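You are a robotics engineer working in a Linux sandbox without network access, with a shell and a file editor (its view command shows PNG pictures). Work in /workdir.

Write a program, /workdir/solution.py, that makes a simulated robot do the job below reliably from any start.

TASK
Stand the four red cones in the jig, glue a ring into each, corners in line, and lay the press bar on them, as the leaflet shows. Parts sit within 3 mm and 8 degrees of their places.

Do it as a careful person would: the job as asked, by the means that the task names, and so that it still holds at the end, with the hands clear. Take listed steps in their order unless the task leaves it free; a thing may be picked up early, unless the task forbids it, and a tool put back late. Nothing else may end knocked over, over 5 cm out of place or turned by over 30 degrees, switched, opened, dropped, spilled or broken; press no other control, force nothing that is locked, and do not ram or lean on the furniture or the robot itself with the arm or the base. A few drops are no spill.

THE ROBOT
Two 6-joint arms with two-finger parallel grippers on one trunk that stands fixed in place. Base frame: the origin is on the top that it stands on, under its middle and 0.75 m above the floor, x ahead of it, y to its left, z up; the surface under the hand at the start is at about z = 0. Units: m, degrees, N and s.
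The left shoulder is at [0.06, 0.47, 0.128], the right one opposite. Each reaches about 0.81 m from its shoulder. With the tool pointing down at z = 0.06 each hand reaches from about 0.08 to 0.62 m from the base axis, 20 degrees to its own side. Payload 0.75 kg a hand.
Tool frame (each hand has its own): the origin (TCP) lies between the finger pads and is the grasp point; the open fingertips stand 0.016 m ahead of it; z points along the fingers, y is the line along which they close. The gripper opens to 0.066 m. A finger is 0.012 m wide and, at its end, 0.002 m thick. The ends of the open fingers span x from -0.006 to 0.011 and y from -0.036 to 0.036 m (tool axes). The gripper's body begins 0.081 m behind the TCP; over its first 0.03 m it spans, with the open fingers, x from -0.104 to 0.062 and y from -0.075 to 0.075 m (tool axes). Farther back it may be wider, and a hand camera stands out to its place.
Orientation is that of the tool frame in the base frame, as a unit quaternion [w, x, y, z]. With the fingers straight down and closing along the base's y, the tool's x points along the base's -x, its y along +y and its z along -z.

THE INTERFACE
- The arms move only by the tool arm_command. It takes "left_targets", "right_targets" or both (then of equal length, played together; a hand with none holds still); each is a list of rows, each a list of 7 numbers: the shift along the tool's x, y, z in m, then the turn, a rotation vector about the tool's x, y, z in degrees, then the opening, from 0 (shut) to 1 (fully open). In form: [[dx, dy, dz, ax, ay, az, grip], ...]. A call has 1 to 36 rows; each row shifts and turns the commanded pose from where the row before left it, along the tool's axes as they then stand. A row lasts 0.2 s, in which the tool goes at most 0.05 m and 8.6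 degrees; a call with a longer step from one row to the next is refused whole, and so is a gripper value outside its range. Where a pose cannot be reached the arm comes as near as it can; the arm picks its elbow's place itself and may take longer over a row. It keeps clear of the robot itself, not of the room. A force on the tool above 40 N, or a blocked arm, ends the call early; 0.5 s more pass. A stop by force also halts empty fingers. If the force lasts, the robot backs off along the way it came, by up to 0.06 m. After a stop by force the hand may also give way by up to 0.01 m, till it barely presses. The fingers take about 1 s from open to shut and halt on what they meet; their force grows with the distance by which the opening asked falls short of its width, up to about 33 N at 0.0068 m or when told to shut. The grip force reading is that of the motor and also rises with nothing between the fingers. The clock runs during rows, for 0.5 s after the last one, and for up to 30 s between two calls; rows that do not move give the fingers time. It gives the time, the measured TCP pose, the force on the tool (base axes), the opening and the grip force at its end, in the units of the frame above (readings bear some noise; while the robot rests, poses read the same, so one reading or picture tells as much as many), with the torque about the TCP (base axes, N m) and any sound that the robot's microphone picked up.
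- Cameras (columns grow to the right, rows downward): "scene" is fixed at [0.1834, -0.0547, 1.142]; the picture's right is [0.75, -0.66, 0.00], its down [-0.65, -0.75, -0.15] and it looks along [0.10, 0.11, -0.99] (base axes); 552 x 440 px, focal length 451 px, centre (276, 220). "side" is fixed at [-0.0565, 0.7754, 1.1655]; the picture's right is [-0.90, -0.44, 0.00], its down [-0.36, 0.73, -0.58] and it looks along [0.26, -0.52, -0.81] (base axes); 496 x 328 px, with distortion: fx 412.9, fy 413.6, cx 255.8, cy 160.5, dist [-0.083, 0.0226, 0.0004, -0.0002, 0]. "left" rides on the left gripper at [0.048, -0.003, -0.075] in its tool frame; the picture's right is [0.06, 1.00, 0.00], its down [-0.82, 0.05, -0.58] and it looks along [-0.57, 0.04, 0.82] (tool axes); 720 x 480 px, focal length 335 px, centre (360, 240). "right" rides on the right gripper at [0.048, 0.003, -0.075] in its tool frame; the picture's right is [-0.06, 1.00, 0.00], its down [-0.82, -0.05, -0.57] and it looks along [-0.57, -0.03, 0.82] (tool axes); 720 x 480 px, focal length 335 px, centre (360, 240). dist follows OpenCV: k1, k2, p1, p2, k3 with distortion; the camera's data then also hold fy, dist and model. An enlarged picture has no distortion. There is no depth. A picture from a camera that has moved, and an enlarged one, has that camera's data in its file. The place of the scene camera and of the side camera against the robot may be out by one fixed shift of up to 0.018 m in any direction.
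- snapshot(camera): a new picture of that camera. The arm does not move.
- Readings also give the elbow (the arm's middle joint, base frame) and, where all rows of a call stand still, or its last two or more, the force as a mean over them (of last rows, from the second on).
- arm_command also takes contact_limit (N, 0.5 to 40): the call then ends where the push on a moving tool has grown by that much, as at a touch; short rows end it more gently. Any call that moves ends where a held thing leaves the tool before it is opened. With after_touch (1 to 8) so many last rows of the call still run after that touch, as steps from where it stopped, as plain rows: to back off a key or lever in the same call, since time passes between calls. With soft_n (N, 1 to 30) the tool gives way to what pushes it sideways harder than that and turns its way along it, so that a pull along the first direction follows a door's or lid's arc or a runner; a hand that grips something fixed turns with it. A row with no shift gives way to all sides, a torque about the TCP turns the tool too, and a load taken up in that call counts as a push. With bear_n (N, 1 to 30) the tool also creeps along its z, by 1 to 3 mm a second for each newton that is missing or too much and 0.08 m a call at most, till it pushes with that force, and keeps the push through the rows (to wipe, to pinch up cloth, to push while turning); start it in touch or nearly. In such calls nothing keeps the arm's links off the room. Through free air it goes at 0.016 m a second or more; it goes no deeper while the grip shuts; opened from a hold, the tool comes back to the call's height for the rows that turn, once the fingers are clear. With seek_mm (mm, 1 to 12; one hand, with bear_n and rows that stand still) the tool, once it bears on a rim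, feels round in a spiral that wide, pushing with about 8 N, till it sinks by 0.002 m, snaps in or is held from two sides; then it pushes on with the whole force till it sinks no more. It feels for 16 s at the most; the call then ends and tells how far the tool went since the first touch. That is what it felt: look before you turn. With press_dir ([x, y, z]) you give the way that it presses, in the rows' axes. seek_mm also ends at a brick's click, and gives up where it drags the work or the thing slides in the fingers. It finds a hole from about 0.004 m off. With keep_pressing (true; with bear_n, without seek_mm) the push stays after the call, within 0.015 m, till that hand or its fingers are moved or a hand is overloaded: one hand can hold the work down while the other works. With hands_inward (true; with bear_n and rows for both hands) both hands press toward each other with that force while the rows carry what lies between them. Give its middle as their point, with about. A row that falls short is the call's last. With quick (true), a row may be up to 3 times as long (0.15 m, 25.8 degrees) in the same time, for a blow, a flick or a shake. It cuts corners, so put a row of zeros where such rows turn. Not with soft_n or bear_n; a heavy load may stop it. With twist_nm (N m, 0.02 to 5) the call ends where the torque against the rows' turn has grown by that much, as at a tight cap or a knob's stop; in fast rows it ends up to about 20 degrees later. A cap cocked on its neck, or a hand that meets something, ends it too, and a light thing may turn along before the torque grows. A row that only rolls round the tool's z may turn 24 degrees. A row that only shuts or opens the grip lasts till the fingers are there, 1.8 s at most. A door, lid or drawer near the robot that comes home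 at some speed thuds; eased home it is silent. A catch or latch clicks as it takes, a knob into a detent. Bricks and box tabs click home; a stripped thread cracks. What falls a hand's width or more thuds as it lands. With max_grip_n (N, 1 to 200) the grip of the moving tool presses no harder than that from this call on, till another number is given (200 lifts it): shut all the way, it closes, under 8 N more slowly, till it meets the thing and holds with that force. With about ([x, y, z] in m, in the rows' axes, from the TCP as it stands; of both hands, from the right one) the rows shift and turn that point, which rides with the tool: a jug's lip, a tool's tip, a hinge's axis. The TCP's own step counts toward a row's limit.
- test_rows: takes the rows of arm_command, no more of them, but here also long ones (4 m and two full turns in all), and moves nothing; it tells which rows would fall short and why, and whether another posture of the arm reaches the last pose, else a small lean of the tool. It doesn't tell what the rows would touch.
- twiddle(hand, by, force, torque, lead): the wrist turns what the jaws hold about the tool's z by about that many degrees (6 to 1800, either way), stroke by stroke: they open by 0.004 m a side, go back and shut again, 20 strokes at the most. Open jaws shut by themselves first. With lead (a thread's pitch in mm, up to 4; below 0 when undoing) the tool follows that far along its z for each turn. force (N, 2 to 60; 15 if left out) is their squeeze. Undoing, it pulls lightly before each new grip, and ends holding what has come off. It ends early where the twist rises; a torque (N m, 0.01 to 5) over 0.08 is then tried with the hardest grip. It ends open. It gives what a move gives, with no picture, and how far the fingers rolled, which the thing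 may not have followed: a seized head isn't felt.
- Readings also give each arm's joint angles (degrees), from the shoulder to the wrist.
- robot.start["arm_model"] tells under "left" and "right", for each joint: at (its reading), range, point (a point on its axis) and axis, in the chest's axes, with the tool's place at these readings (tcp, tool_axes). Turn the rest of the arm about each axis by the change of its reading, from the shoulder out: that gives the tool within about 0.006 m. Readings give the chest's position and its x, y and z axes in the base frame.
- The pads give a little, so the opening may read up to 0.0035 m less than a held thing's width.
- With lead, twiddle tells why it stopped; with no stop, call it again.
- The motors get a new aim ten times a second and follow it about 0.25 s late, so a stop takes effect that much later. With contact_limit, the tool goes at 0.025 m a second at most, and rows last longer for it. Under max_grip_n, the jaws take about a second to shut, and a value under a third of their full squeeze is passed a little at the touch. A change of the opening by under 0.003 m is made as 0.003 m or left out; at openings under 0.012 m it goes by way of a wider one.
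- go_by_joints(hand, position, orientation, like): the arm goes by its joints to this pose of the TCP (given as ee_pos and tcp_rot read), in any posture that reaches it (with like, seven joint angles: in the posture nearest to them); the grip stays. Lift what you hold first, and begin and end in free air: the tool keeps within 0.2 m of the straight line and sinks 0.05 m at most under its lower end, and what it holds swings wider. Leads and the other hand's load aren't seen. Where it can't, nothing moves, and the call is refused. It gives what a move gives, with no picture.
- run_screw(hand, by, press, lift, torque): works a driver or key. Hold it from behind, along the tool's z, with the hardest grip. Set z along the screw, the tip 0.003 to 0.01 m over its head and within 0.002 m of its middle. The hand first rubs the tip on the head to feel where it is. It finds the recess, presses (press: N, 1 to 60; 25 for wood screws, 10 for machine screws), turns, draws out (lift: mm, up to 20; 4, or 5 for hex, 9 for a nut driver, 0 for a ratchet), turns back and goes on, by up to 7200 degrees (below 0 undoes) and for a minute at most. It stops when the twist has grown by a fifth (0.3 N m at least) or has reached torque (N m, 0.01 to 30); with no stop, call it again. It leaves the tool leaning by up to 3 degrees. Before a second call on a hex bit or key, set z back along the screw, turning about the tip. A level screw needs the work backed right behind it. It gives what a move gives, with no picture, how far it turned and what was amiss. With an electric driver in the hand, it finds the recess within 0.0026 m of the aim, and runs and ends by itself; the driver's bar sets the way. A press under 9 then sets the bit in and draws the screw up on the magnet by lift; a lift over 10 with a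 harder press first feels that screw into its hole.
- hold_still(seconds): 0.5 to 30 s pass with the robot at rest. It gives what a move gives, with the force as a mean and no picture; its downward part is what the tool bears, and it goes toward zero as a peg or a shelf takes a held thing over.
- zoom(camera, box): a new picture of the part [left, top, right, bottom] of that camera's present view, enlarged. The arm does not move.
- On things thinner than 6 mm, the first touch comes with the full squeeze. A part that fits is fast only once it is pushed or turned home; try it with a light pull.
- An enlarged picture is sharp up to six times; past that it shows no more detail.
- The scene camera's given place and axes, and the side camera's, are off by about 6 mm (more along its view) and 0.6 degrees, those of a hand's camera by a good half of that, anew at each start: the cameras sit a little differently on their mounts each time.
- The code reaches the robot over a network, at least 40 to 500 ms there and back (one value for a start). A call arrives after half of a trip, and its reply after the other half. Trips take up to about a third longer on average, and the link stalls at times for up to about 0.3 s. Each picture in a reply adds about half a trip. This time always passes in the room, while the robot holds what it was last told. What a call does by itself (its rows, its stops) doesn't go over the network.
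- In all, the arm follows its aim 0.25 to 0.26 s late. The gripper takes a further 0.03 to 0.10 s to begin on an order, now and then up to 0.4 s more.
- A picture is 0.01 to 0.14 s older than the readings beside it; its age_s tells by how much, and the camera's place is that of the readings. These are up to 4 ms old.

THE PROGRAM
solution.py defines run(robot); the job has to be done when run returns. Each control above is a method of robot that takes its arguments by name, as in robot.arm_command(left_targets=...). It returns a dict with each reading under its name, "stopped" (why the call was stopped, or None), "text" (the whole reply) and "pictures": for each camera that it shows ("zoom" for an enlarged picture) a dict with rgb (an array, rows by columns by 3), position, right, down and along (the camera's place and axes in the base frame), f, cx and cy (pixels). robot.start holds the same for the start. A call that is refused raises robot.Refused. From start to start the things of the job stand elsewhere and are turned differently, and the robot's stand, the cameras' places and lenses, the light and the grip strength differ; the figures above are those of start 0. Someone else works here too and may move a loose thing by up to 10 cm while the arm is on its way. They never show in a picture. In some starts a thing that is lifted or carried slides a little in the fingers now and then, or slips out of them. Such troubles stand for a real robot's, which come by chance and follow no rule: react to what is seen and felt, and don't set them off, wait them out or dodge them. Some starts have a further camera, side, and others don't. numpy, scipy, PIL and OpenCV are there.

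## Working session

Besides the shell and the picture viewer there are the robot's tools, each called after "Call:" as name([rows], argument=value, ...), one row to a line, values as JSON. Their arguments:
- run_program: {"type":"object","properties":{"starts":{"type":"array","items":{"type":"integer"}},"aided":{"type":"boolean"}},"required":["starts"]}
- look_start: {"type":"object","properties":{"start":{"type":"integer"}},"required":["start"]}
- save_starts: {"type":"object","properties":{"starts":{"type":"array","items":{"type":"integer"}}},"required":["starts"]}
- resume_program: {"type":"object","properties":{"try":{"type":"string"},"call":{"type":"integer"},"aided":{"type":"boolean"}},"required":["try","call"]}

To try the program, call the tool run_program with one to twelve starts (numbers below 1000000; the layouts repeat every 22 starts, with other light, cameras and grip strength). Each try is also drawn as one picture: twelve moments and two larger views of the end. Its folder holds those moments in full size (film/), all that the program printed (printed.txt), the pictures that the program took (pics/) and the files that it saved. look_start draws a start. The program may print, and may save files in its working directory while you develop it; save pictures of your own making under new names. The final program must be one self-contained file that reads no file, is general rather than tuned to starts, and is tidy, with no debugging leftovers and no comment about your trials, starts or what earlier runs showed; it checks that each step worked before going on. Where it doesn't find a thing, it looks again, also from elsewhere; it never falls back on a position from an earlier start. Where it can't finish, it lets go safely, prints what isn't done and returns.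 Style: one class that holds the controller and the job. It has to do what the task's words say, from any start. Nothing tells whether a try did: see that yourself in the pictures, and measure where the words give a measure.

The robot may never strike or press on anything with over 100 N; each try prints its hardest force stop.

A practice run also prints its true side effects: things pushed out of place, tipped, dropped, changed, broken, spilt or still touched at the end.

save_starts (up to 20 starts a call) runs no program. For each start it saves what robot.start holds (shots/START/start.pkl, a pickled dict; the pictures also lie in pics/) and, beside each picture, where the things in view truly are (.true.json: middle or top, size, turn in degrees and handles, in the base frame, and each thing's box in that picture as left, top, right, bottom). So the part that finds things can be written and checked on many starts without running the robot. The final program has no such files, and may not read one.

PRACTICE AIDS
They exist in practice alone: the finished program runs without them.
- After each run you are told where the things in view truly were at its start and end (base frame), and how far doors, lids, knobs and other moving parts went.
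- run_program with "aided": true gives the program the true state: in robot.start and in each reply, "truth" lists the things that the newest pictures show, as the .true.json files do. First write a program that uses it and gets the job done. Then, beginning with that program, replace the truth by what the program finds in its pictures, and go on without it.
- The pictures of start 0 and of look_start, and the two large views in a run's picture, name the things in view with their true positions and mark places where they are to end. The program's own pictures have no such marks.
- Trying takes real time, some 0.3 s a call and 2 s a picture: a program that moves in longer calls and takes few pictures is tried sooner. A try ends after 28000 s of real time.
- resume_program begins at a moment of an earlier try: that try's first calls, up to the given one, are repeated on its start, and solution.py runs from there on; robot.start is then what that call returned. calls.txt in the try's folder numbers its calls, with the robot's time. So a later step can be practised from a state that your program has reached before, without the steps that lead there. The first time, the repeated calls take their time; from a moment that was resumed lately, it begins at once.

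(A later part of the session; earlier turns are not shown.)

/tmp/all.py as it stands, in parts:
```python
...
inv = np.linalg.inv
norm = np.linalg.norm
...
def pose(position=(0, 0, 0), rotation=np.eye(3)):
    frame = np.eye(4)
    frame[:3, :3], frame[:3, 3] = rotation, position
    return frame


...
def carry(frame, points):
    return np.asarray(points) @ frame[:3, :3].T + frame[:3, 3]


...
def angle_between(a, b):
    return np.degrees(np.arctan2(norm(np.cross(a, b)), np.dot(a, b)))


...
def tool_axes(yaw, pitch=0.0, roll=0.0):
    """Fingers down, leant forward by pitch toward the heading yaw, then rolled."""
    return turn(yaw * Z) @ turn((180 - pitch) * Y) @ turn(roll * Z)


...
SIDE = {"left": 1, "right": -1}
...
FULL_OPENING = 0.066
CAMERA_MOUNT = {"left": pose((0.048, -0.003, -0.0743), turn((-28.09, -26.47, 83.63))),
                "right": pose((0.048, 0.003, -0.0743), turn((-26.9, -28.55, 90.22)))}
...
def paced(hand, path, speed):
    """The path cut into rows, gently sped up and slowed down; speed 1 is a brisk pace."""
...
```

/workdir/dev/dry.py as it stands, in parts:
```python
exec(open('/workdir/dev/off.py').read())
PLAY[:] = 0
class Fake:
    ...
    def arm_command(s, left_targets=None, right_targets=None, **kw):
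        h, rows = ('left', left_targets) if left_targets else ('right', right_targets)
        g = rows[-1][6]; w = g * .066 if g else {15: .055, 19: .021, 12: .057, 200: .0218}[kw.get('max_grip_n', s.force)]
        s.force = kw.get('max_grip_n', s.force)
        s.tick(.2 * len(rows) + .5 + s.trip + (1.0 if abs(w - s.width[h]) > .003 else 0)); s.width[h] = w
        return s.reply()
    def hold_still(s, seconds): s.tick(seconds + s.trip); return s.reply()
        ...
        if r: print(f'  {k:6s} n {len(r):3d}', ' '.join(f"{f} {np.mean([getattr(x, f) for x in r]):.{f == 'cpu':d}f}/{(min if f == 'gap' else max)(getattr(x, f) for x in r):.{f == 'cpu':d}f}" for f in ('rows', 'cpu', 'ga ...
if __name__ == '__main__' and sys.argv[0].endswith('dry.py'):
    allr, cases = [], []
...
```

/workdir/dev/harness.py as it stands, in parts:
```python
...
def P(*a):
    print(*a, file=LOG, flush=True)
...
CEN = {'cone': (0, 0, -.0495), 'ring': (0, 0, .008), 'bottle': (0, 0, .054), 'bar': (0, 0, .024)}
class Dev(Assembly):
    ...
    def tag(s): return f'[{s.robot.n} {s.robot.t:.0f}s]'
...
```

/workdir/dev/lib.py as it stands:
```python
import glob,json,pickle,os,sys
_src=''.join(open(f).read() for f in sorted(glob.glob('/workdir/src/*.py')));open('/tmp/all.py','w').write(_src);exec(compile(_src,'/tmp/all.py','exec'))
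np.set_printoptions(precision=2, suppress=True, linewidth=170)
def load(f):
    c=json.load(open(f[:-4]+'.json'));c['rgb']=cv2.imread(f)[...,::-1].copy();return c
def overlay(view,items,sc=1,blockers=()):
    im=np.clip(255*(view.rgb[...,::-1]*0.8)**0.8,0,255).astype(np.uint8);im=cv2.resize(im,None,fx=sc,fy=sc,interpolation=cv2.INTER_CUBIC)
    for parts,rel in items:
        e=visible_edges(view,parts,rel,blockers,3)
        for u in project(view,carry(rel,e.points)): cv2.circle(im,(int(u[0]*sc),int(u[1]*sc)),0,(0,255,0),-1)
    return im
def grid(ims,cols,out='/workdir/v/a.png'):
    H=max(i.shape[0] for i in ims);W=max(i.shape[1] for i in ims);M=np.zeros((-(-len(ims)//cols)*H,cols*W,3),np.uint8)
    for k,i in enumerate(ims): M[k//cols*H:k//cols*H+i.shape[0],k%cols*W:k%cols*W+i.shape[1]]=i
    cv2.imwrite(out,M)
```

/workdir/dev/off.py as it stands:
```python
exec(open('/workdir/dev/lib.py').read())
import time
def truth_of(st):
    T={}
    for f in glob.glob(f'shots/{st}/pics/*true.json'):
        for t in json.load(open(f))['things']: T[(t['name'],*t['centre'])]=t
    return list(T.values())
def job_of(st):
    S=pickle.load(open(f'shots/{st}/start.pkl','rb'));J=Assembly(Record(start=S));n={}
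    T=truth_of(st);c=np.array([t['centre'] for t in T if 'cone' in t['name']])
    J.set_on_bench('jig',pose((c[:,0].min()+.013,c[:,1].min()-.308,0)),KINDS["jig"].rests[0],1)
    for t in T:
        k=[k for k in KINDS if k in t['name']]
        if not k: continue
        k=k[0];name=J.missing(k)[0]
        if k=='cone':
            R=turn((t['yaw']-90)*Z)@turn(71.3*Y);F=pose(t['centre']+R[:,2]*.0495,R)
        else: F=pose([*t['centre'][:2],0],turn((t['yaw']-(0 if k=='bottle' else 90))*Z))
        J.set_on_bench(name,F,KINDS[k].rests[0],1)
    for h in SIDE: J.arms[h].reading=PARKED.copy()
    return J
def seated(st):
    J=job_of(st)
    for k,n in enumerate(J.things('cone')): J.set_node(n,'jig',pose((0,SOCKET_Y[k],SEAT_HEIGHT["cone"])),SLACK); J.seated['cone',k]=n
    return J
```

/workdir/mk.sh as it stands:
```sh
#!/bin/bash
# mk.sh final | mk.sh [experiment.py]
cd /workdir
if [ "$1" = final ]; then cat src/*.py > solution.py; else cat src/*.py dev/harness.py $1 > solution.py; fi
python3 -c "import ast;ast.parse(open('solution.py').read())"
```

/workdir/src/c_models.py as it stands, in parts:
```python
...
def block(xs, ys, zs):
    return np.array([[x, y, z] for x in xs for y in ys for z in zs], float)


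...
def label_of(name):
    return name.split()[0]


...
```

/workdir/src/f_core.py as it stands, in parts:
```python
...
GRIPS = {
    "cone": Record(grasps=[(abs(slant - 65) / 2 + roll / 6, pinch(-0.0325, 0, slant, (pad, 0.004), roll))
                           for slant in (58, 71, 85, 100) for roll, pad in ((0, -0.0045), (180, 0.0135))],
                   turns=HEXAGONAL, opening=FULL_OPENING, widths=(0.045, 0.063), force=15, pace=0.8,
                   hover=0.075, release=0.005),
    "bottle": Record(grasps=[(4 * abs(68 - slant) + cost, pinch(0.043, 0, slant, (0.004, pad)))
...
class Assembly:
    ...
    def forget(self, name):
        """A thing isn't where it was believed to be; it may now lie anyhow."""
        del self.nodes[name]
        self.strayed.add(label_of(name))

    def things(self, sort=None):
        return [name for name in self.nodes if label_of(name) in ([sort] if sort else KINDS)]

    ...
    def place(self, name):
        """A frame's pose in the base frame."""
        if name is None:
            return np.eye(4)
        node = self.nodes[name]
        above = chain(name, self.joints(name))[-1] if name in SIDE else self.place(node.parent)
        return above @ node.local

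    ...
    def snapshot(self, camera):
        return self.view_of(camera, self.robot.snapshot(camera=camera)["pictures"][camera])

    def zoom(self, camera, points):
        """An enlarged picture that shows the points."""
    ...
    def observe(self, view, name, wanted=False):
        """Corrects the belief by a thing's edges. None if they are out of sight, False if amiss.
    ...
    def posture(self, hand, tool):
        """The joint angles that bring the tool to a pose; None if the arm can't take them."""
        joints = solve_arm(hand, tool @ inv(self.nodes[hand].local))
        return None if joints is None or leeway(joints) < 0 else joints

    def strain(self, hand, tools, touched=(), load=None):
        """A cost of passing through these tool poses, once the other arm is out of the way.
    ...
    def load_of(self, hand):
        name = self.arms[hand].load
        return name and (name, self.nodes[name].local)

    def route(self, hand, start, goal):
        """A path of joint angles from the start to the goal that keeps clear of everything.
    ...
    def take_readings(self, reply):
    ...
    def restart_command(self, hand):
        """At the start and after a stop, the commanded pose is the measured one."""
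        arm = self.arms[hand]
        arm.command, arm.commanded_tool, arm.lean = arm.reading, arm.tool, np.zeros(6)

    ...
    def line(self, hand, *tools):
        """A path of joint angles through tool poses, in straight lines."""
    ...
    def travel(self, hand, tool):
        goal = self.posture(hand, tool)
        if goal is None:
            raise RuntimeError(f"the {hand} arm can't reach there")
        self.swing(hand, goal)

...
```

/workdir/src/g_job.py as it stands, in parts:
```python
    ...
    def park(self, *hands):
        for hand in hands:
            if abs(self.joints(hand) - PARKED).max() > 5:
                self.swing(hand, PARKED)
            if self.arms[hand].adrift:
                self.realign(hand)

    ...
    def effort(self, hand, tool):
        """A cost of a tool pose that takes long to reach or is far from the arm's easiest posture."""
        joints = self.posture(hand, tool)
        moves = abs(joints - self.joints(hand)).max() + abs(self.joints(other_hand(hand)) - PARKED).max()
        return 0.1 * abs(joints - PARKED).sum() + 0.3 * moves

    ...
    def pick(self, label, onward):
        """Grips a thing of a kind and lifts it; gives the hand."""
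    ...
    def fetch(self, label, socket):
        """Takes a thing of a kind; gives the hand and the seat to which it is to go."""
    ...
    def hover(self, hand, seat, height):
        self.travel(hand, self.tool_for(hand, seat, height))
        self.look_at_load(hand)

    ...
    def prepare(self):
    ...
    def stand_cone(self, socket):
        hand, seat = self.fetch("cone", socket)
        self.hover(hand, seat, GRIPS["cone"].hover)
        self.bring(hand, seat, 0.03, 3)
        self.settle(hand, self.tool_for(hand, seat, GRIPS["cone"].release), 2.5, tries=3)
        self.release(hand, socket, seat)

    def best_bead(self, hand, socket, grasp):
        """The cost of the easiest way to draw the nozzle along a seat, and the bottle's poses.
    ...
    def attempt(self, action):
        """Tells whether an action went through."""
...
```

```bash
cd /workdir && cp -r src src_v3 && cat > dev/drop.py <<'EOF'
# ---- test drops: the harness opens the fingers somewhere along a carry
RNG = np.random.default_rng(int(time.time() * 1000) % 100000 + os.getpid())
Dev.armed = None      # share of the next loaded swing at which the fingers open
_swing = Dev.swing
def swing(s, hand, goal):
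    a = s.arms[hand]
    if a.load and s.wants_drop(a.load):
        out = s.line(hand, *a.way_out); way = s.route(hand, out[-1], goal)
        path = np.vstack([out, way]); n = len(paced(hand, path, GRIPS[label_of(a.load)].pace))
        s.armed = max(1, int(RNG.uniform(.08, 1) * n))
    _swing(s, hand, goal)
Dev.swing = swing
_send = Dev.send
def send(s, hand, rows, **kw):
    a = s.arms[hand]
    if s.armed is not None and a.load:
        if s.armed >= len(rows) and len(rows) == 36: s.armed -= 36
        else:
            k = min(s.armed, len(rows) - 1); s.armed = None
            rows = [list(r) for r in rows[:k + 2]]
            for r in rows[k:]: r[6] = 1.0
            s.take_readings(s.robot.arm_command(**{hand + '_targets': rows})); s.restart_command(hand); a.grip = 1.0; a.opening = FULL_OPENING
            name = a.load; s.dropped = (name, s.place(name)); P(s.tag(), ' DROP', name, s.place(name)[:3, 3] * 1e3, 'tilt', round(angle_between(s.place(name)[:3, 2], Z)))
            s.slipped(hand) if hasattr(s, 'slipped') else None
            a.load, s.last_let_go = None, s.clock
            s.forget(name); raise RuntimeError(f"the {name} slipped out of the fingers")
    _send(s, hand, rows, **kw)
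Dev.send = send
EOF
cat dev/drop.py > dev/x12.py; cat >> dev/x12.py <<'EOF'
def main(job):
    job.wants_drop = lambda name: False
    job.take_readings(job.robot.hold_still(seconds=0.5)); job.prepare()
    n = [0]
    def sample(action, when=lambda name: True):
        job.dropped = None; job.wants_drop = when
        before = [t for t in job.robot.truth]
        job.attempt(action); job.wants_drop = lambda name: False
        any(job.attempt(job.recover) for _ in range(2))
        if not job.dropped: return
        name, F = job.dropped; pics = {}
        r = job.robot.snapshot(camera='scene'); pics['scene'] = r['pictures']['scene']
        k = label_of(name); T = [t for t in job.robot.truth if k in t['name']]
        known = [carry(job.place(o), CEN[k]) for o in job.things(k)] + [c for kk, c in lost if kk == k]
        T = [t for t in T if all(norm(c - t['centre']) > .015 for c in known)]
        if not T: P('LANDED', name, 'not in view'); return
        t = min(T, key=lambda t: norm(np.array(t['centre']) - F[:3, 3])); c = np.array(t['centre']); lost.append((k, c))
        P('LANDED', n[0], name, 'from', (F[:3, 3] * 1e3).round(), 'at', (c * 1e3).round(), 'on jig', (carry(inv(job.place('jig')), c) * 1e3).round(), 'tilt', t['tilt'], 'yaw', t['yaw'])
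        state = lambda: copy.deepcopy({k: v for k, v in job.__dict__.items() if k not in ('robot', 'wants_drop')})
        S = dict(name=name, truth=t, all=job.robot.truth, fell=F, scene=(state(), pics['scene']))
        span = .27 if k == 'bar' else .11
        job.zoom('scene', c + block((-span, span), (-span, span), [0])); S['zoom'] = job.robot.last['pictures']['zoom']
        opts = [(job.strain(h, [L]) + (job.effort(h, L) if job.posture(h, L) is not None else 0), h, L) for h in SIDE for yaw in range(-90, 91, 30) for pitch in (-25, -10, 10)
                for L in [pose(c, tool_axes(yaw, pitch) ) @ pose(-CAMERA_MOUNT[h][:3, 3] - .27 * CAMERA_MOUNT[h][:3, 2] + [.0, 0, 0]) @ pose((0.04, 0, 0))]]
        cost, h, L = min(opts, key=lambda o: o[0])
        if cost < np.inf and job.attempt(lambda: job.travel(h, L)):
            v = job.snapshot(h); pic = job.robot.last['pictures'][h]; job.observe(v, 'jig'); S['hand'] = (h, state(), pic)
            job.attempt(lambda: job.park(h))
        pickle.dump(S, open(f'sample_{n[0]}.pkl', 'wb')); n[0] += 1
    lost = []
    if RNG.random() < .35:
        job.attempt(lambda: job.stand_cone(0))
        for k in (1, 2, 3): sample(lambda: job.stand_cone(k))
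    else:
        for k in range(4):
            if not job.attempt(lambda: job.stand_cone(k)): return
        def ring(k):
            hand, seat = job.fetch('ring', k); job.hover(hand, seat, GRIPS['ring'].hover)
        def bottle():
            k = int(RNG.integers(4)); hand = job.pick("bottle", lambda hand, _, grasp: job.best_bead(hand, k, grasp)[0])
            job.hover(hand, job.best_bead(hand, k, inv(job.load_of(hand)[1]))[1][4], .03)
        sample(bottle)
        for k in (3, 1, 0, 2): sample(lambda: ring(k))
    def bar():
        hand, seat = job.fetch('bar', 0); job.hover(hand, seat, GRIPS['bar'].hover)
    sample(bar)
def _cp(s, label): pass
Dev.checkpoint = _cp
EOF
./mk.sh dev/x12.py
```

```text
(no output)
```

Call:
run_program(starts=[0,1,2,3,4,5,6,7,8,9,10,13], aided=true)

```text
start 0: the program ran to its end; ended at 360 s after 226 calls; force stops 0; side effects: none; picture: runs/042_start0/film.png
truly, at the start (base frame, m): red cone middle [0.27, 0.284, 0.018], turned 95.0 degrees; cream ring middle [0.182, -0.262, 0.008], turned 92.0 degrees; red cone middle [0.27, 0.396, 0.018], turned 86.0 degrees; cream ring middle [0.185, -0.372, 0.008], turned -83.0 degrees; red cone middle [0.4, 0.286, 0.018], turned 84.0 degrees; cream ring middle [0.506, -0.364, 0.008], turned 15.0 degrees; red cone middle [0.4, 0.394, 0.018], turned 93.0 degrees; cream ring middle [0.386, -0.395, 0.008], turned 18.0 degrees; press bar middle [0.405, -0.015, 0.024], turned -93.0 degrees; gel glue bottle middle [0.354, -0.291, 0.054], turned -110.0 degrees
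truly, at the end (base frame, m): red cone middle [0.283, 0.12, 0.067], turned 92.0 degrees; cream ring middle [0.143, 0.009, 0.008], turned 127.0 degrees; red cone middle [0.283, -0.08, 0.067], turned -29.0 degrees; cream ring middle [0.285, -0.397, 0.008], turned -79.0 degrees; red cone middle [0.283, 0.02, 0.067], turned -31.0 degrees; cream ring middle [0.467, 0.037, 0.008], turned 156.0 degrees; red cone middle [0.283, -0.18, 0.067], turned -30.0 degrees; cream ring middle [0.406, -0.311, 0.008], turned 87.0 degrees; press bar middle [0.336, -0.018, 0.027], turned -96.0 degrees
Trouble: the bottle slipped out of the fingers
Trouble: the ring 3 slipped out of the fingers
Trouble: the ring 1 slipped out of the fingers
Trouble: the ring 1 slipped out of the fingers
Trouble: the ring 4 slipped out of the fingers
Trouble: the bar slipped out of the fingers

start 1: the program ran to its end; ended at 339 s after 211 calls; force stops 0; side effects: none; picture: runs/042_start1/film.png
truly, at the start (base frame, m): red cone middle [0.27, 0.234, 0.018], turned 95.0 degrees; cream ring middle [0.316, -0.388, 0.008], turned -51.0 degrees; red cone middle [0.27, 0.346, 0.018], turned 86.0 degrees; cream ring middle [0.214, -0.401, 0.008], turned 120.0 degrees; red cone middle [0.4, 0.236, 0.018], turned 84.0 degrees; cream ring middle [0.147, -0.124, 0.008], turned 174.0 degrees; red cone middle [0.4, 0.344, 0.018], turned 93.0 degrees; cream ring middle [0.514, -0.376, 0.008], turned -126.0 degrees; press bar middle [0.41, -0.066, 0.024], turned -95.0 degrees; gel glue bottle middle [0.389, -0.347, 0.054], turned -95.0 degrees; brown roof middle [0.323, 0.706, 0.05], turned -60.0 degrees; grey battlement middle [0.228, 0.725, 0.029], turned -90.0 degrees
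truly, at the end (base frame, m): red cone middle [0.283, 0.07, 0.067], turned 90.0 degrees; cream ring middle [0.283, -0.23, 0.109], turned -30.0 degrees; red cone middle [0.283, -0.03, 0.067], turned -30.0 degrees; cream ring middle [0.043, -0.27, 0.008], turned 137.0 degrees; red cone middle [0.283, -0.13, 0.067], turned -30.0 degrees; cream ring middle [0.194, -0.056, 0.008], turned 176.0 degrees; red cone middle [0.283, -0.23, 0.067], turned 30.0 degrees; cream ring middle [0.358, -0.076, 0.008], turned -12.0 degrees; press bar middle [0.497, -0.083, 0.024], turned -86.0 degrees; brown roof middle [0.323, 0.706, 0.05], turned -60.0 degrees; grey battlement middle [0.228, 0.725, 0.029], turned -90.0 degrees
Trouble: the bottle slipped out of the fingers
Trouble: the ring 3 slipped out of the fingers
Trouble: the ring 2 slipped out of the fingers
Trouble: the ring 1 slipped out of the fingers
Trouble: the ring 4 slipped out of the fingers
Trouble: the bar slipped out of the fingers

start 2: the program ran to its end; ended at 338 s after 213 calls; force stops 0; side effects: none; picture: runs/042_start2/film.png
truly, at the start (base frame, m): red cone middle [0.27, 0.284, 0.018], turned 95.0 degrees; cream ring middle [0.206, -0.421, 0.008], turned 2.0 degrees; red cone middle [0.27, 0.396, 0.018], turned 86.0 degrees; cream ring middle [0.283, -0.504, 0.008], turned 176.0 degrees; red cone middle [0.4, 0.286, 0.018], turned 84.0 degrees; cream ring middle [0.14, -0.294, 0.008], turned -39.0 degrees; red cone middle [0.4, 0.394, 0.018], turned 93.0 degrees; cream ring middle [0.308, -0.352, 0.008], turned -145.0 degrees; press bar middle [0.404, -0.023, 0.024], turned 90.0 degrees; gel glue bottle middle [0.435, -0.333, 0.054], turned -107.0 degrees
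truly, at the end (base frame, m): red cone middle [0.283, 0.12, 0.067], turned 90.0 degrees; cream ring middle [0.309, -0.391, 0.008], turned 128.0 degrees; red cone middle [0.283, -0.08, 0.067], turned -30.0 degrees; cream ring middle [0.384, -0.438, 0.008], turned 2.0 degrees; red cone middle [0.283, 0.02, 0.067], turned -30.0 degrees; cream ring middle [0.283, -0.18, 0.109], turned -31.0 degrees; red cone middle [0.283, -0.18, 0.067], turned -31.0 degrees; cream ring middle [0.358, -0.094, 0.008], turned -11.0 degrees; press bar middle [0.467, -0.016, 0.024], turned 86.0 degrees; gel glue bottle middle [0.374, -0.25, 0.011], turned -134.0 degrees
Trouble: the bottle slipped out of the fingers
Trouble: the ring 3 slipped out of the fingers
Trouble: the ring 4 slipped out of the fingers
Trouble: the ring 2 slipped out of the fingers
Trouble: the ring 1 slipped out of the fingers
Trouble: the bar slipped out of the fingers

start 3: the program ran to its end; ended at 337 s after 230 calls; force stops 0; side effects: none; picture: runs/042_start3/film.png
truly, at the start (base frame, m): red cone middle [0.27, 0.284, 0.018], turned 95.0 degrees; cream ring middle [0.262, -0.551, 0.008], turned -120.0 degrees; red cone middle [0.27, 0.396, 0.018], turned 86.0 degrees; cream ring middle [0.092, -0.165, 0.008], turned 15.0 degrees; red cone middle [0.4, 0.286, 0.018], turned 84.0 degrees; cream ring middle [0.392, -0.394, 0.008], turned 175.0 degrees; red cone middle [0.4, 0.394, 0.018], turned 93.0 degrees; cream ring middle [0.23, -0.387, 0.008], turned -62.0 degrees; press bar middle [0.378, -0.034, 0.024], turned -90.0 degrees; gel glue bottle middle [0.35, -0.31, 0.054], turned -92.0 degrees; brown roof middle [0.323, 0.756, 0.05], turned -60.0 degrees
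truly, at the end (base frame, m): red cone middle [0.283, 0.12, 0.067], turned 90.0 degrees; cream ring middle [0.322, -0.353, 0.008], turned -23.0 degrees; red cone middle [0.283, 0.02, 0.067], turned -30.0 degrees; cream ring middle [0.174, -0.053, 0.008], turned 13.0 degrees; red cone middle [0.283, -0.08, 0.067], turned -30.0 degrees; cream ring middle [0.405, -0.373, 0.008], turned -174.0 degrees; red cone middle [0.283, -0.18, 0.067], turned 30.0 degrees; cream ring middle [0.283, 0.02, 0.109], turned 150.0 degrees; press bar middle [0.374, -0.024, 0.024], turned -83.0 degrees; gel glue bottle middle [0.407, -0.277, 0.01], turned -58.0 degrees; brown roof middle [0.323, 0.756, 0.05], turned -60.0 degrees
Trouble: the bottle slipped out of the fingers
Trouble: the ring 1 slipped out of the fingers
Trouble: the ring 2 slipped out of the fingers
Trouble: the ring 4 slipped out of the fingers
Trouble: the ring 3 slipped out of the fingers
Trouble: the bar slipped out of the fingers

start 4: the program ran to its end; ended at 237 s after 123 calls; force stops 0; side effects: none; picture: runs/042_start4/film.png
truly, at the start (base frame, m): red cone middle [0.27, 0.284, 0.018], turned 95.0 degrees; cream ring middle [0.13, -0.001, 0.008], turned -94.0 degrees; red cone middle [0.27, 0.396, 0.018], turned 86.0 degrees; cream ring middle [0.151, -0.349, 0.008], turned 12.0 degrees; red cone middle [0.4, 0.286, 0.018], turned 84.0 degrees; cream ring middle [0.25, -0.361, 0.008], turned 41.0 degrees; red cone middle [0.4, 0.394, 0.018], turned 93.0 degrees; cream ring middle [0.337, -0.492, 0.008], turned 22.0 degrees; press bar middle [0.412, -0.024, 0.024], turned -96.0 degrees; gel glue bottle middle [0.447, -0.332, 0.054], turned -122.0 degrees
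truly, at the end (base frame, m): red cone middle [0.331, 0.312, 0.018], turned 161.0 degrees; cream ring middle [0.13, -0.001, 0.008], turned -94.0 degrees; red cone middle [0.171, 0.415, 0.018], turned 72.0 degrees; cream ring middle [0.151, -0.349, 0.008], turned 12.0 degrees; red cone middle [0.344, 0.111, 0.018], turned -163.0 degrees; cream ring middle [0.25, -0.361, 0.008], turned 41.0 degrees; red cone middle [0.283, -0.18, 0.067], turned 30.0 degrees; cream ring middle [0.337, -0.492, 0.008], turned 22.0 degrees; press bar middle [0.403, -0.02, 0.024], turned -99.0 degrees; gel glue bottle middle [0.447, -0.332, 0.054], turned -122.0 degrees
Trouble: the cone 2 slipped out of the fingers
Trouble: the cone 4 slipped out of the fingers
Trouble: the cone 3 slipped out of the fingers
Trouble: the bar slipped out of the fingers

start 5: the program ran to its end; ended at 412 s after 229 calls; force stops 0; side effects: none; picture: runs/042_start5/film.png
truly, at the start (base frame, m): red cone middle [0.27, 0.284, 0.018], turned 95.0 degrees; cream ring middle [0.442, -0.372, 0.008], turned -110.0 degrees; red cone middle [0.27, 0.396, 0.018], turned 86.0 degrees; cream ring middle [0.137, -0.335, 0.008], turned 98.0 degrees; red cone middle [0.4, 0.286, 0.018], turned 84.0 degrees; cream ring middle [0.255, -0.361, 0.008], turned -62.0 degrees; red cone middle [0.4, 0.394, 0.018], turned 93.0 degrees; cream ring middle [0.35, -0.548, 0.008], turned -20.0 degrees; press bar middle [0.421, -0.013, 0.024], turned -90.0 degrees; gel glue bottle middle [0.4, -0.274, 0.054], turned -92.0 degrees; brown roof middle [0.323, 0.756, 0.05], turned -60.0 degrees
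truly, at the end (base frame, m): red cone middle [0.283, 0.12, 0.067], turned 90.0 degrees; cream ring middle [0.347, -0.105, 0.012], turned -98.0 degrees; red cone middle [0.283, -0.08, 0.067], turned -30.0 degrees; cream ring middle [0.192, -0.402, 0.008], turned 96.0 degrees; red cone middle [0.283, 0.02, 0.067], turned -30.0 degrees; cream ring middle [0.3, -0.295, 0.008], turned -11.0 degrees; red cone middle [0.283, -0.18, 0.067], turned -29.0 degrees; cream ring middle [0.483, -0.208, 0.008], turned 24.0 degrees; press bar middle [0.404, -0.015, 0.024], turned -98.0 degrees; gel glue bottle middle [0.402, -0.269, 0.054], turned -88.0 degrees
Trouble: the bottle slipped out of the fingers
Trouble: the ring 4 slipped out of the fingers
Trouble: the ring 1 slipped out of the fingers
Trouble: the ring 2 slipped out of the fingers
Trouble: the ring 4 slipped out of the fingers
Trouble: the bar slipped out of the fingers

start 6: the program ran to its end; ended at 335 s after 211 calls; force stops 0; side effects: none; picture: runs/042_start6/film.png
truly, at the start (base frame, m): red cone middle [0.27, 0.234, 0.018], turned 95.0 degrees; cream ring middle [0.082, -0.274, 0.008], turned -137.0 degrees; red cone middle [0.27, 0.346, 0.018], turned 86.0 degrees; cream ring middle [0.525, -0.454, 0.008], turned 98.0 degrees; red cone middle [0.4, 0.236, 0.018], turned 84.0 degrees; cream ring middle [0.346, -0.396, 0.008], turned 36.0 degrees; red cone middle [0.4, 0.344, 0.018], turned 93.0 degrees; cream ring middle [0.182, -0.186, 0.008], turned -79.0 degrees; press bar middle [0.428, -0.056, 0.024], turned -94.0 degrees; gel glue bottle middle [0.538, -0.293, 0.054], turned -105.0 degrees
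truly, at the end (base frame, m): red cone middle [0.283, -0.03, 0.067], turned -30.0 degrees; cream ring middle [0.184, -0.312, 0.008], turned 85.0 degrees; red cone middle [0.283, -0.13, 0.067], turned -30.0 degrees; cream ring middle [0.358, -0.261, 0.008], turned 16.0 degrees; red cone middle [0.283, 0.07, 0.067], turned 90.0 degrees; cream ring middle [0.466, -0.186, 0.008], turned 30.0 degrees; red cone middle [0.283, -0.23, 0.067], turned 30.0 degrees; cream ring middle [0.283, -0.03, 0.109], turned -30.0 degrees; press bar middle [0.427, -0.059, 0.024], turned -94.0 degrees; brown roof middle [0.323, 0.706, 0.05], turned -60.0 degrees
Trouble: the bottle slipped out of the fingers
Trouble: the ring 3 slipped out of the fingers
Trouble: the ring 1 slipped out of the fingers
Trouble: the ring 2 slipped out of the fingers
Trouble: the ring 4 slipped out of the fingers
Trouble: the bar slipped out of the fingers

start 7: the program ran to its end; ended at 359 s after 236 calls; force stops 0; side effects: none; picture: runs/042_start7/film.png
truly, at the start (base frame, m): red cone middle [0.22, 0.284, 0.018], turned 95.0 degrees; cream ring middle [0.48, -0.334, 0.008], turned -136.0 degrees; red cone middle [0.22, 0.396, 0.018], turned 86.0 degrees; cream ring middle [0.364, -0.354, 0.008], turned 49.0 degrees; red cone middle [0.35, 0.286, 0.018], turned 84.0 degrees; cream ring middle [0.163, -0.356, 0.008], turned -71.0 degrees; red cone middle [0.35, 0.394, 0.018], turned 93.0 degrees; cream ring middle [0.081, -0.122, 0.008], turned 34.0 degrees; press bar middle [0.347, -0.03, 0.024], turned -87.0 degrees; gel glue bottle middle [0.466, -0.22, 0.054], turned -53.0 degrees
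truly, at the end (base frame, m): red cone middle [0.233, 0.12, 0.067], turned 90.0 degrees; cream ring middle [0.39, -0.299, 0.008], turned -130.0 degrees; red cone middle [0.233, -0.08, 0.067], turned -30.0 degrees; cream ring middle [0.286, -0.228, 0.015], turned 74.0 degrees; red cone middle [0.233, 0.02, 0.067], turned -30.0 degrees; cream ring middle [0.108, -0.247, 0.008], turned -45.0 degrees; red cone middle [0.233, -0.18, 0.067], turned -30.0 degrees; cream ring middle [0.095, -0.104, 0.008], turned 33.0 degrees; press bar middle [0.349, -0.012, 0.019], turned -81.0 degrees; brown roof middle [0.273, 0.756, 0.05], turned -60.0 degrees
Trouble: the bottle slipped out of the fingers
Trouble: the ring 1 slipped out of the fingers
Trouble: the ring 3 slipped out of the fingers
Trouble: the ring 4 slipped out of the fingers
Trouble: the ring 2 slipped out of the fingers
Trouble: the bar slipped out of the fingers

start 8: the program ran to its end; ended at 197 s after 118 calls; force stops 0; side effects: none; picture: runs/042_start8/film.png
truly, at the start (base frame, m): red cone middle [0.27, 0.284, 0.018], turned 95.0 degrees; cream ring middle [0.05, -0.282, 0.008], turned 156.0 degrees; red cone middle [0.27, 0.396, 0.018], turned 86.0 degrees; cream ring middle [0.186, -0.378, 0.008], turned 74.0 degrees; red cone middle [0.4, 0.286, 0.018], turned 84.0 degrees; cream ring middle [0.083, -0.131, 0.008], turned 151.0 degrees; red cone middle [0.4, 0.394, 0.018], turned 93.0 degrees; cream ring middle [0.522, -0.343, 0.008], turned 0.0 degrees; press bar middle [0.409, -0.02, 0.024], turned -99.0 degrees; gel glue bottle middle [0.364, -0.342, 0.054], turned -78.0 degrees; brown roof middle [0.323, 0.756, 0.05], turned -60.0 degrees
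truly, at the end (base frame, m): red cone middle [0.142, 0.229, 0.018], turned -162.0 degrees; cream ring middle [0.05, -0.282, 0.008], turned 156.0 degrees; red cone middle [0.366, 0.197, 0.018], turned 151.0 degrees; cream ring middle [0.186, -0.378, 0.008], turned 74.0 degrees; red cone middle [0.488, 0.291, 0.018], turned 134.0 degrees; cream ring middle [0.083, -0.131, 0.008], turned 151.0 degrees; red cone middle [0.283, -0.18, 0.067], turned -30.0 degrees; cream ring middle [0.522, -0.343, 0.008], turned 0.0 degrees; press bar middle [0.407, -0.015, 0.024], turned -94.0 degrees; gel glue bottle middle [0.364, -0.342, 0.054], turned -78.0 degrees
Trouble: the cone 2 slipped out of the fingers
Trouble: the cone 3 slipped out of the fingers
Trouble: the cone 4 slipped out of the fingers
Trouble: the bar slipped out of the fingers

start 9: the program ran to its end; ended at 177 s after 123 calls; force stops 0; side effects: none; picture: runs/042_start9/film.png
truly, at the start (base frame, m): red cone middle [0.22, 0.234, 0.018], turned 95.0 degrees; cream ring middle [0.066, -0.149, 0.008], turned -115.0 degrees; red cone middle [0.22, 0.346, 0.018], turned 86.0 degrees; cream ring middle [0.466, -0.49, 0.008], turned 99.0 degrees; red cone middle [0.35, 0.236, 0.018], turned 84.0 degrees; cream ring middle [0.302, -0.534, 0.008], turned 170.0 degrees; red cone middle [0.35, 0.344, 0.018], turned 93.0 degrees; cream ring middle [0.289, -0.391, 0.008], turned -11.0 degrees; press bar middle [0.342, -0.057, 0.024], turned -83.0 degrees; gel glue bottle middle [0.382, -0.362, 0.054], turned -117.0 degrees; brown roof middle [0.273, 0.706, 0.05], turned -60.0 degrees
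truly, at the end (base frame, m): red cone middle [0.225, 0.221, 0.018], turned 91.0 degrees; cream ring middle [0.066, -0.149, 0.008], turned -115.0 degrees; red cone middle [0.157, 0.307, 0.018], turned -72.0 degrees; cream ring middle [0.466, -0.49, 0.008], turned 99.0 degrees; red cone middle [0.492, 0.165, 0.049], turned 60.0 degrees; cream ring middle [0.302, -0.534, 0.008], turned 170.0 degrees; red cone middle [0.233, -0.23, 0.067], turned 30.0 degrees; cream ring middle [0.289, -0.391, 0.008], turned -11.0 degrees; press bar middle [0.372, -0.063, 0.019], turned -106.0 degrees; gel glue bottle middle [0.382, -0.362, 0.054], turned -117.0 degrees; brown roof middle [0.273, 0.706, 0.05], turned -60.0 degrees; grey battlement middle [0.178, 0.725, 0.029], turned -90.0 degrees
Trouble: the cone 4 slipped out of the fingers
Trouble: the cone 3 slipped out of the fingers
Trouble: the cone 1 slipped out of the fingers
Trouble: the bar slipped out of the fingers

start 10: the program ran to its end; ended at 193 s after 127 calls; force stops 0; side effects: none; picture: runs/042_start10/film.png
truly, at the start (base frame, m): red cone middle [0.27, 0.284, 0.018], turned 95.0 degrees; cream ring middle [0.171, -0.193, 0.008], turned 38.0 degrees; red cone middle [0.27, 0.396, 0.018], turned 86.0 degrees; cream ring middle [0.167, -0.361, 0.008], turned 169.0 degrees; red cone middle [0.4, 0.286, 0.018], turned 84.0 degrees; cream ring middle [0.265, -0.348, 0.008], turned 116.0 degrees; red cone middle [0.4, 0.394, 0.018], turned 93.0 degrees; cream ring middle [0.2, -0.513, 0.008], turned -111.0 degrees; press bar middle [0.385, -0.014, 0.024], turned -91.0 degrees; gel glue bottle middle [0.404, -0.346, 0.054], turned -104.0 degrees; brown roof middle [0.323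, 0.756, 0.05], turned -60.0 degrees; grey battlement middle [0.228, 0.775, 0.029], turned -90.0 degrees
truly, at the end (base frame, m): red cone middle [0.211, 0.187, 0.018], turned -10.0 degrees; cream ring middle [0.171, -0.193, 0.008], turned 38.0 degrees; red cone middle [0.377, 0.236, 0.018], turned 148.0 degrees; cream ring middle [0.167, -0.361, 0.008], turned 169.0 degrees; red cone middle [0.344, 0.115, 0.023], turned 155.0 degrees; cream ring middle [0.265, -0.348, 0.008], turned 116.0 degrees; red cone middle [0.283, -0.18, 0.067], turned 32.0 degrees; cream ring middle [0.2, -0.513, 0.008], turned -111.0 degrees; press bar middle [0.386, -0.015, 0.024], turned -90.0 degrees; gel glue bottle middle [0.404, -0.346, 0.054], turned -104.0 degrees
Trouble: the cone 3 slipped out of the fingers
Trouble: the cone 1 slipped out of the fingers
Trouble: the cone 4 slipped out of the fingers
Trouble: the bar slipped out of the fingers

start 13: the program ran to its end; ended at 345 s after 228 calls; force stops 0; side effects: none; picture: runs/042_start13/film.png
truly, at the start (base frame, m): red cone middle [0.27, 0.234, 0.018], turned 95.0 degrees; cream ring middle [0.182, -0.126, 0.008], turned -28.0 degrees; red cone middle [0.27, 0.346, 0.018], turned 86.0 degrees; cream ring middle [0.244, -0.487, 0.008], turned 3.0 degrees; red cone middle [0.4, 0.236, 0.018], turned 84.0 degrees; cream ring middle [0.161, -0.285, 0.008], turned 155.0 degrees; red cone middle [0.4, 0.344, 0.018], turned 93.0 degrees; cream ring middle [0.314, -0.377, 0.008], turned -70.0 degrees; press bar middle [0.437, -0.079, 0.024], turned -88.0 degrees; gel glue bottle middle [0.409, -0.396, 0.054], turned -80.0 degrees; brown roof middle [0.323, 0.706, 0.05], turned -60.0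 degrees; grey battlement middle [0.228, 0.725, 0.029], turned -90.0 degrees
truly, at the end (base frame, m): red cone middle [0.283, 0.07, 0.067], turned 90.0 degrees; cream ring middle [0.126, -0.143, 0.008], turned -95.0 degrees; red cone middle [0.283, -0.03, 0.067], turned -30.0 degrees; cream ring middle [0.154, -0.606, 0.008], turned 92.0 degrees; red cone middle [0.283, -0.13, 0.067], turned -30.0 degrees; cream ring middle [0.217, -0.184, 0.015], turned 169.0 degrees; red cone middle [0.283, -0.23, 0.067], turned 30.0 degrees; cream ring middle [0.322, -0.182, 0.022], turned -135.0 degrees; press bar middle [0.381, -0.081, 0.024], turned -80.0 degrees; brown roof middle [0.323, 0.706, 0.05], turned -60.0 degrees; grey battlement middle [0.228, 0.725, 0.029], turned -90.0 degrees
Trouble: the bottle slipped out of the fingers
Trouble: the ring 3 slipped out of the fingers
Trouble: the ring 1 slipped out of the fingers
Trouble: the ring 4 slipped out of the fingers
Trouble: the ring 2 slipped out of the fingers
Trouble: the bar slipped out of the fingers
```

```bash
cd /workdir; for s in 0 1 2 3 4 5 6 7 8 9 10 13; do ./lg 042_start$s 150 | grep -e LANDED | sed "s/^/$s: /"; done | sort -k4,4 -s; cat > dev/samples.py <<'EOF'
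exec(open('/workdir/dev/off.py').read())
import types
class U(pickle.Unpickler):
    def find_class(s, m, n): return super().find_class(m, n)
def samples(label=None, runs='04[2-9]'):
    for f in sorted(glob.glob(f'/workdir/runs/{runs}_start*/sample_*.pkl')):
        S = pickle.load(open(f, 'rb')); S['file'] = f; S['id'] = f.split('/')[-2].split('start')[1] + '.' + f.split('_')[-1][:-4]
        if label is None or label_of(S['name']) == label: yield S
if __name__ == '__main__' and sys.argv[0].endswith('samples.py'):
    ims = []
    for S in samples(sys.argv[1]):
        im = cv2.resize(S['zoom']['rgb'][..., ::-1], None, fx=float(sys.argv[2]), fy=float(sys.argv[2]), interpolation=cv2.INTER_AREA).copy()
        cv2.putText(im, f"{S['id']} t{S['truth']['tilt']}", (3, 16), 0, .5, (0, 0, 255), 2); ims.append(im)
    grid(ims, int(sys.argv[3]))
EOF
python3 dev/samples.py ring .45 7
```

```text
0: LANDED 4 bar from [309. -26. 193.] at [336. -18. 27.] on jig [52. 13. 27.] tilt 98 yaw -96.0
1: LANDED 4 bar from [285. -82. 197.] at [497. -83. 24.] on jig [215. -1. 24.] tilt 0 yaw -86.0
2: LANDED 4 bar from [301. -27. 204.] at [467. -16. 24.] on jig [183. 13. 23.] tilt 0 yaw 86.0
3: LANDED 5 bar from [362. -26. 200.] at [374. -24. 24.] on jig [88. 9. 24.] tilt 0 yaw -83.0
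4: LANDED 3 bar from [380. -23. 156.] at [403. -20. 24.] on jig [124. 14. 24.] tilt 0 yaw -99.0
5: LANDED 5 bar from [374. -12. 178.] at [404. -15. 24.] on jig [123. 13. 24.] tilt 0 yaw -98.0
6: LANDED 4 bar from [425. -55. 96.] at [427. -59. 24.] on jig [140. 18. 23.] tilt 0 yaw -94.0
7: LANDED 4 bar from [239. -30. 195.] at [349. -12. 19.] on jig [115. 19. 18.] tilt 112 yaw -81.0
8: LANDED 3 bar from [383. -20. 157.] at [407. -15. 24.] on jig [126. 20. 23.] tilt 0 yaw -94.0
9: LANDED 3 bar from [236. -76. 189.] at [372. -63. 19.] on jig [136. 15. 19.] tilt 112 yaw -106.0
10: LANDED 3 bar from [392. -9. 116.] at [386. -15. 24.] on jig [95. 14. 23.] tilt 0 yaw -90.0
13: LANDED 4 bar from [366. -76. 183.] at [381. -81. 24.] on jig [92. -0. 24.] tilt 0 yaw -80.0
3: LANDED 0 bottle from [360. -294. 89.] at [351. -311. 54.] on jig [66. -277. 54.] tilt 0 yaw -54.0
5: LANDED 0 bottle from [387. -264. 82.] at [402. -268. 54.] on jig [119. -240. 54.] tilt 0 yaw -88.0
4: LANDED 0 cone 2 from [315. -17. 205.] at [352. 68. 20.] on jig [73. 102. 20.] tilt 69 yaw -148.0
4: LANDED 1 cone 4 from [282. 152. 289.] at [171. 415. 18.] on jig [-110. 448. 18.] tilt 71 yaw 72.0
4: LANDED 2 cone 3 from [287. 151. 319.] at [294. 368. 20.] on jig [13. 401. 20.] tilt 69 yaw -81.0
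8: LANDED 0 cone 2 from [296. 160. 276.] at [362. 174. 25.] on jig [81. 209. 24.] tilt 79 yaw 116.0
8: LANDED 1 cone 3 from [281. 15. 192.] at [460. 223. 20.] on jig [178. 258. 19.] tilt 69 yaw 59.0
8: LANDED 2 cone 4 from [293. 215. 281.] at [142. 229. 18.] on jig [-140. 263. 18.] tilt 71 yaw -162.0
9: LANDED 0 cone 4 from [243. -30. 247.] at [274. 479. 334.] on jig [40. 558. 333.] tilt 55 yaw 94.0
9: LANDED 1 cone 3 from [271. 215. 144.] at [225. 221. 18.] on jig [-10. 299. 18.] tilt 71 yaw 91.0
9: LANDED 2 cone 1 from [329. 153. 219.] at [439. 161. 49.] on jig [204. 239. 48.] tilt 180 yaw 64.0
10: LANDED 0 cone 3 from [387. 113. 153.] at [345. 139. 24.] on jig [56. 169. 23.] tilt 64 yaw 121.0
10: LANDED 1 cone 1 from [297. 80. 313.] at [362. 231. 19.] on jig [73. 260. 18.] tilt 69 yaw 141.0
10: LANDED 2 cone 4 from [299. 190. 297.] at [211. 187. 18.] on jig [-78. 217. 17.] tilt 71 yaw -10.0
0: LANDED bottle not in view
1: LANDED bottle not in view
2: LANDED bottle not in view
6: LANDED bottle not in view
7: LANDED bottle not in view
13: LANDED bottle not in view
0: LANDED 0 ring 3 from [299. 109. 148.] at [467. 37. 8.] on jig [183. 69. 8.] tilt 180 yaw 156.0
0: LANDED 1 ring 1 from [347. -253. 142.] at [401. -282. 8.] on jig [117. -250. 8.] tilt 180 yaw 112.0
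0: LANDED 2 ring 1 from [281. -359. 95.] at [285. -397. 8.] on jig [1. -365. 8.] tilt 0 yaw -79.0
0: LANDED 3 ring 4 from [277. 19. 139.] at [143. 9. 8.] on jig [-141. 41. 8.] tilt 0 yaw 127.0
1: LANDED 0 ring 3 from [248. 10. 163.] at [194. -56. 8.] on jig [-89. 24. 8.] tilt 0 yaw 176.0
1: LANDED 1 ring 2 from [293. -208. 150.] at [295. -235. 115.] on jig [13. -154. 115.] tilt 27 yaw -2.0
1: LANDED 2 ring 1 from [286. -233. 147.] at [273. -226. 122.] on jig [-9. -145. 122.] tilt 10 yaw -153.0
1: LANDED 3 ring 4 from [306. -59. 160.] at [358. -76. 8.] on jig [76. 5. 8.] tilt 180 yaw -12.0
2: LANDED 0 ring 3 from [291. -51. 144.] at [357. -87. 14.] on jig [72. -58. 14.] tilt 168 yaw 1.0
2: LANDED 1 ring 4 from [297. -411. 148.] at [384. -438. 8.] on jig [100. -409. 8.] tilt 0 yaw 2.0
2: LANDED 2 ring 2 from [278. -173. 143.] at [266. -179. 117.] on jig [-18. -149. 117.] tilt 38 yaw -37.0
2: LANDED 3 ring 1 from [239. -332. 141.] at [309. -391. 8.] on jig [25. -362. 9.] tilt 180 yaw 128.0
3: LANDED 1 ring 1 from [215. 4. 149.] at [174. -53. 8.] on jig [-112. -21. 8.] tilt 0 yaw 13.0
3: LANDED 2 ring 2 from [372. -339. 89.] at [405. -373. 8.] on jig [120. -340. 8.] tilt 0 yaw -174.0
3: LANDED 3 ring 4 from [288. -369. 139.] at [289. -419. 8.] on jig [5. -386. 8.] tilt 0 yaw -21.0
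3: LANDED 4 ring 3 from [287. 15. 139.] at [283. 20. 109.] on jig [-3. 53. 109.] tilt 0 yaw 150.0
5: LANDED 1 ring 4 from [338. -50. 141.] at [367. -119. 8.] on jig [85. -91. 8.] tilt 0 yaw -92.0
5: LANDED 2 ring 1 from [343. -473. 52.] at [349. -531. 8.] on jig [65. -503. 8.] tilt 0 yaw -16.0
5: LANDED 3 ring 2 from [270. -274. 171.] at [300. -295. 8.] on jig [17. -266. 8.] tilt 0 yaw -11.0
5: LANDED 4 ring 4 from [301. -34. 196.] at [356. -137. 24.] on jig [74. -109. 24.] tilt 0 yaw 119.0
6: LANDED 0 ring 3 from [416. -104. 116.] at [422. -189. 32.] on jig [134. -111. 32.] tilt 0 yaw 61.0
6: LANDED 1 ring 1 from [360. -207. 155.] at [358. -261. 8.] on jig [69. -182. 8.] tilt 0 yaw 16.0
6: LANDED 2 ring 2 from [236. -235. 156.] at [171. -173. 8.] on jig [-117. -93. 8.] tilt 0 yaw -99.0
6: LANDED 3 ring 4 from [283. -25. 145.] at [283. -30. 109.] on jig [-4. 49. 109.] tilt 0 yaw -30.0
7: LANDED 0 ring 1 from [120. -66. 148.] at [95. -104. 8.] on jig [-139. -73. 8.] tilt 0 yaw 33.0
7: LANDED 1 ring 3 from [293. -188. 180.] at [286. -228. 15.] on jig [53. -197. 15.] tilt 26 yaw 74.0
7: LANDED 2 ring 4 from [355. -287. 100.] at [390. -299. 8.] on jig [157. -267. 9.] tilt 0 yaw -130.0
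7: LANDED 3 ring 2 from [122. -273. 115.] at [108. -247. 8.] on jig [-125. -217. 9.] tilt 0 yaw -45.0
13: LANDED 0 ring 3 from [312. -79. 154.] at [354. -164. 23.] on jig [65. -83. 23.] tilt 147 yaw -120.0
13: LANDED 1 ring 1 from [291. -234. 206.] at [154. -606. 8.] on jig [-134. -526. 9.] tilt 180 yaw 92.0
13: LANDED 2 ring 4 from [280. -214. 170.] at [126. -143. 8.] on jig [-163. -63. 8.] tilt 0 yaw -95.0
13: LANDED 3 ring 2 from [198. -223. 108.] at [217. -184. 15.] on jig [-72. -104. 15.] tilt 167 yaw 169.0
```

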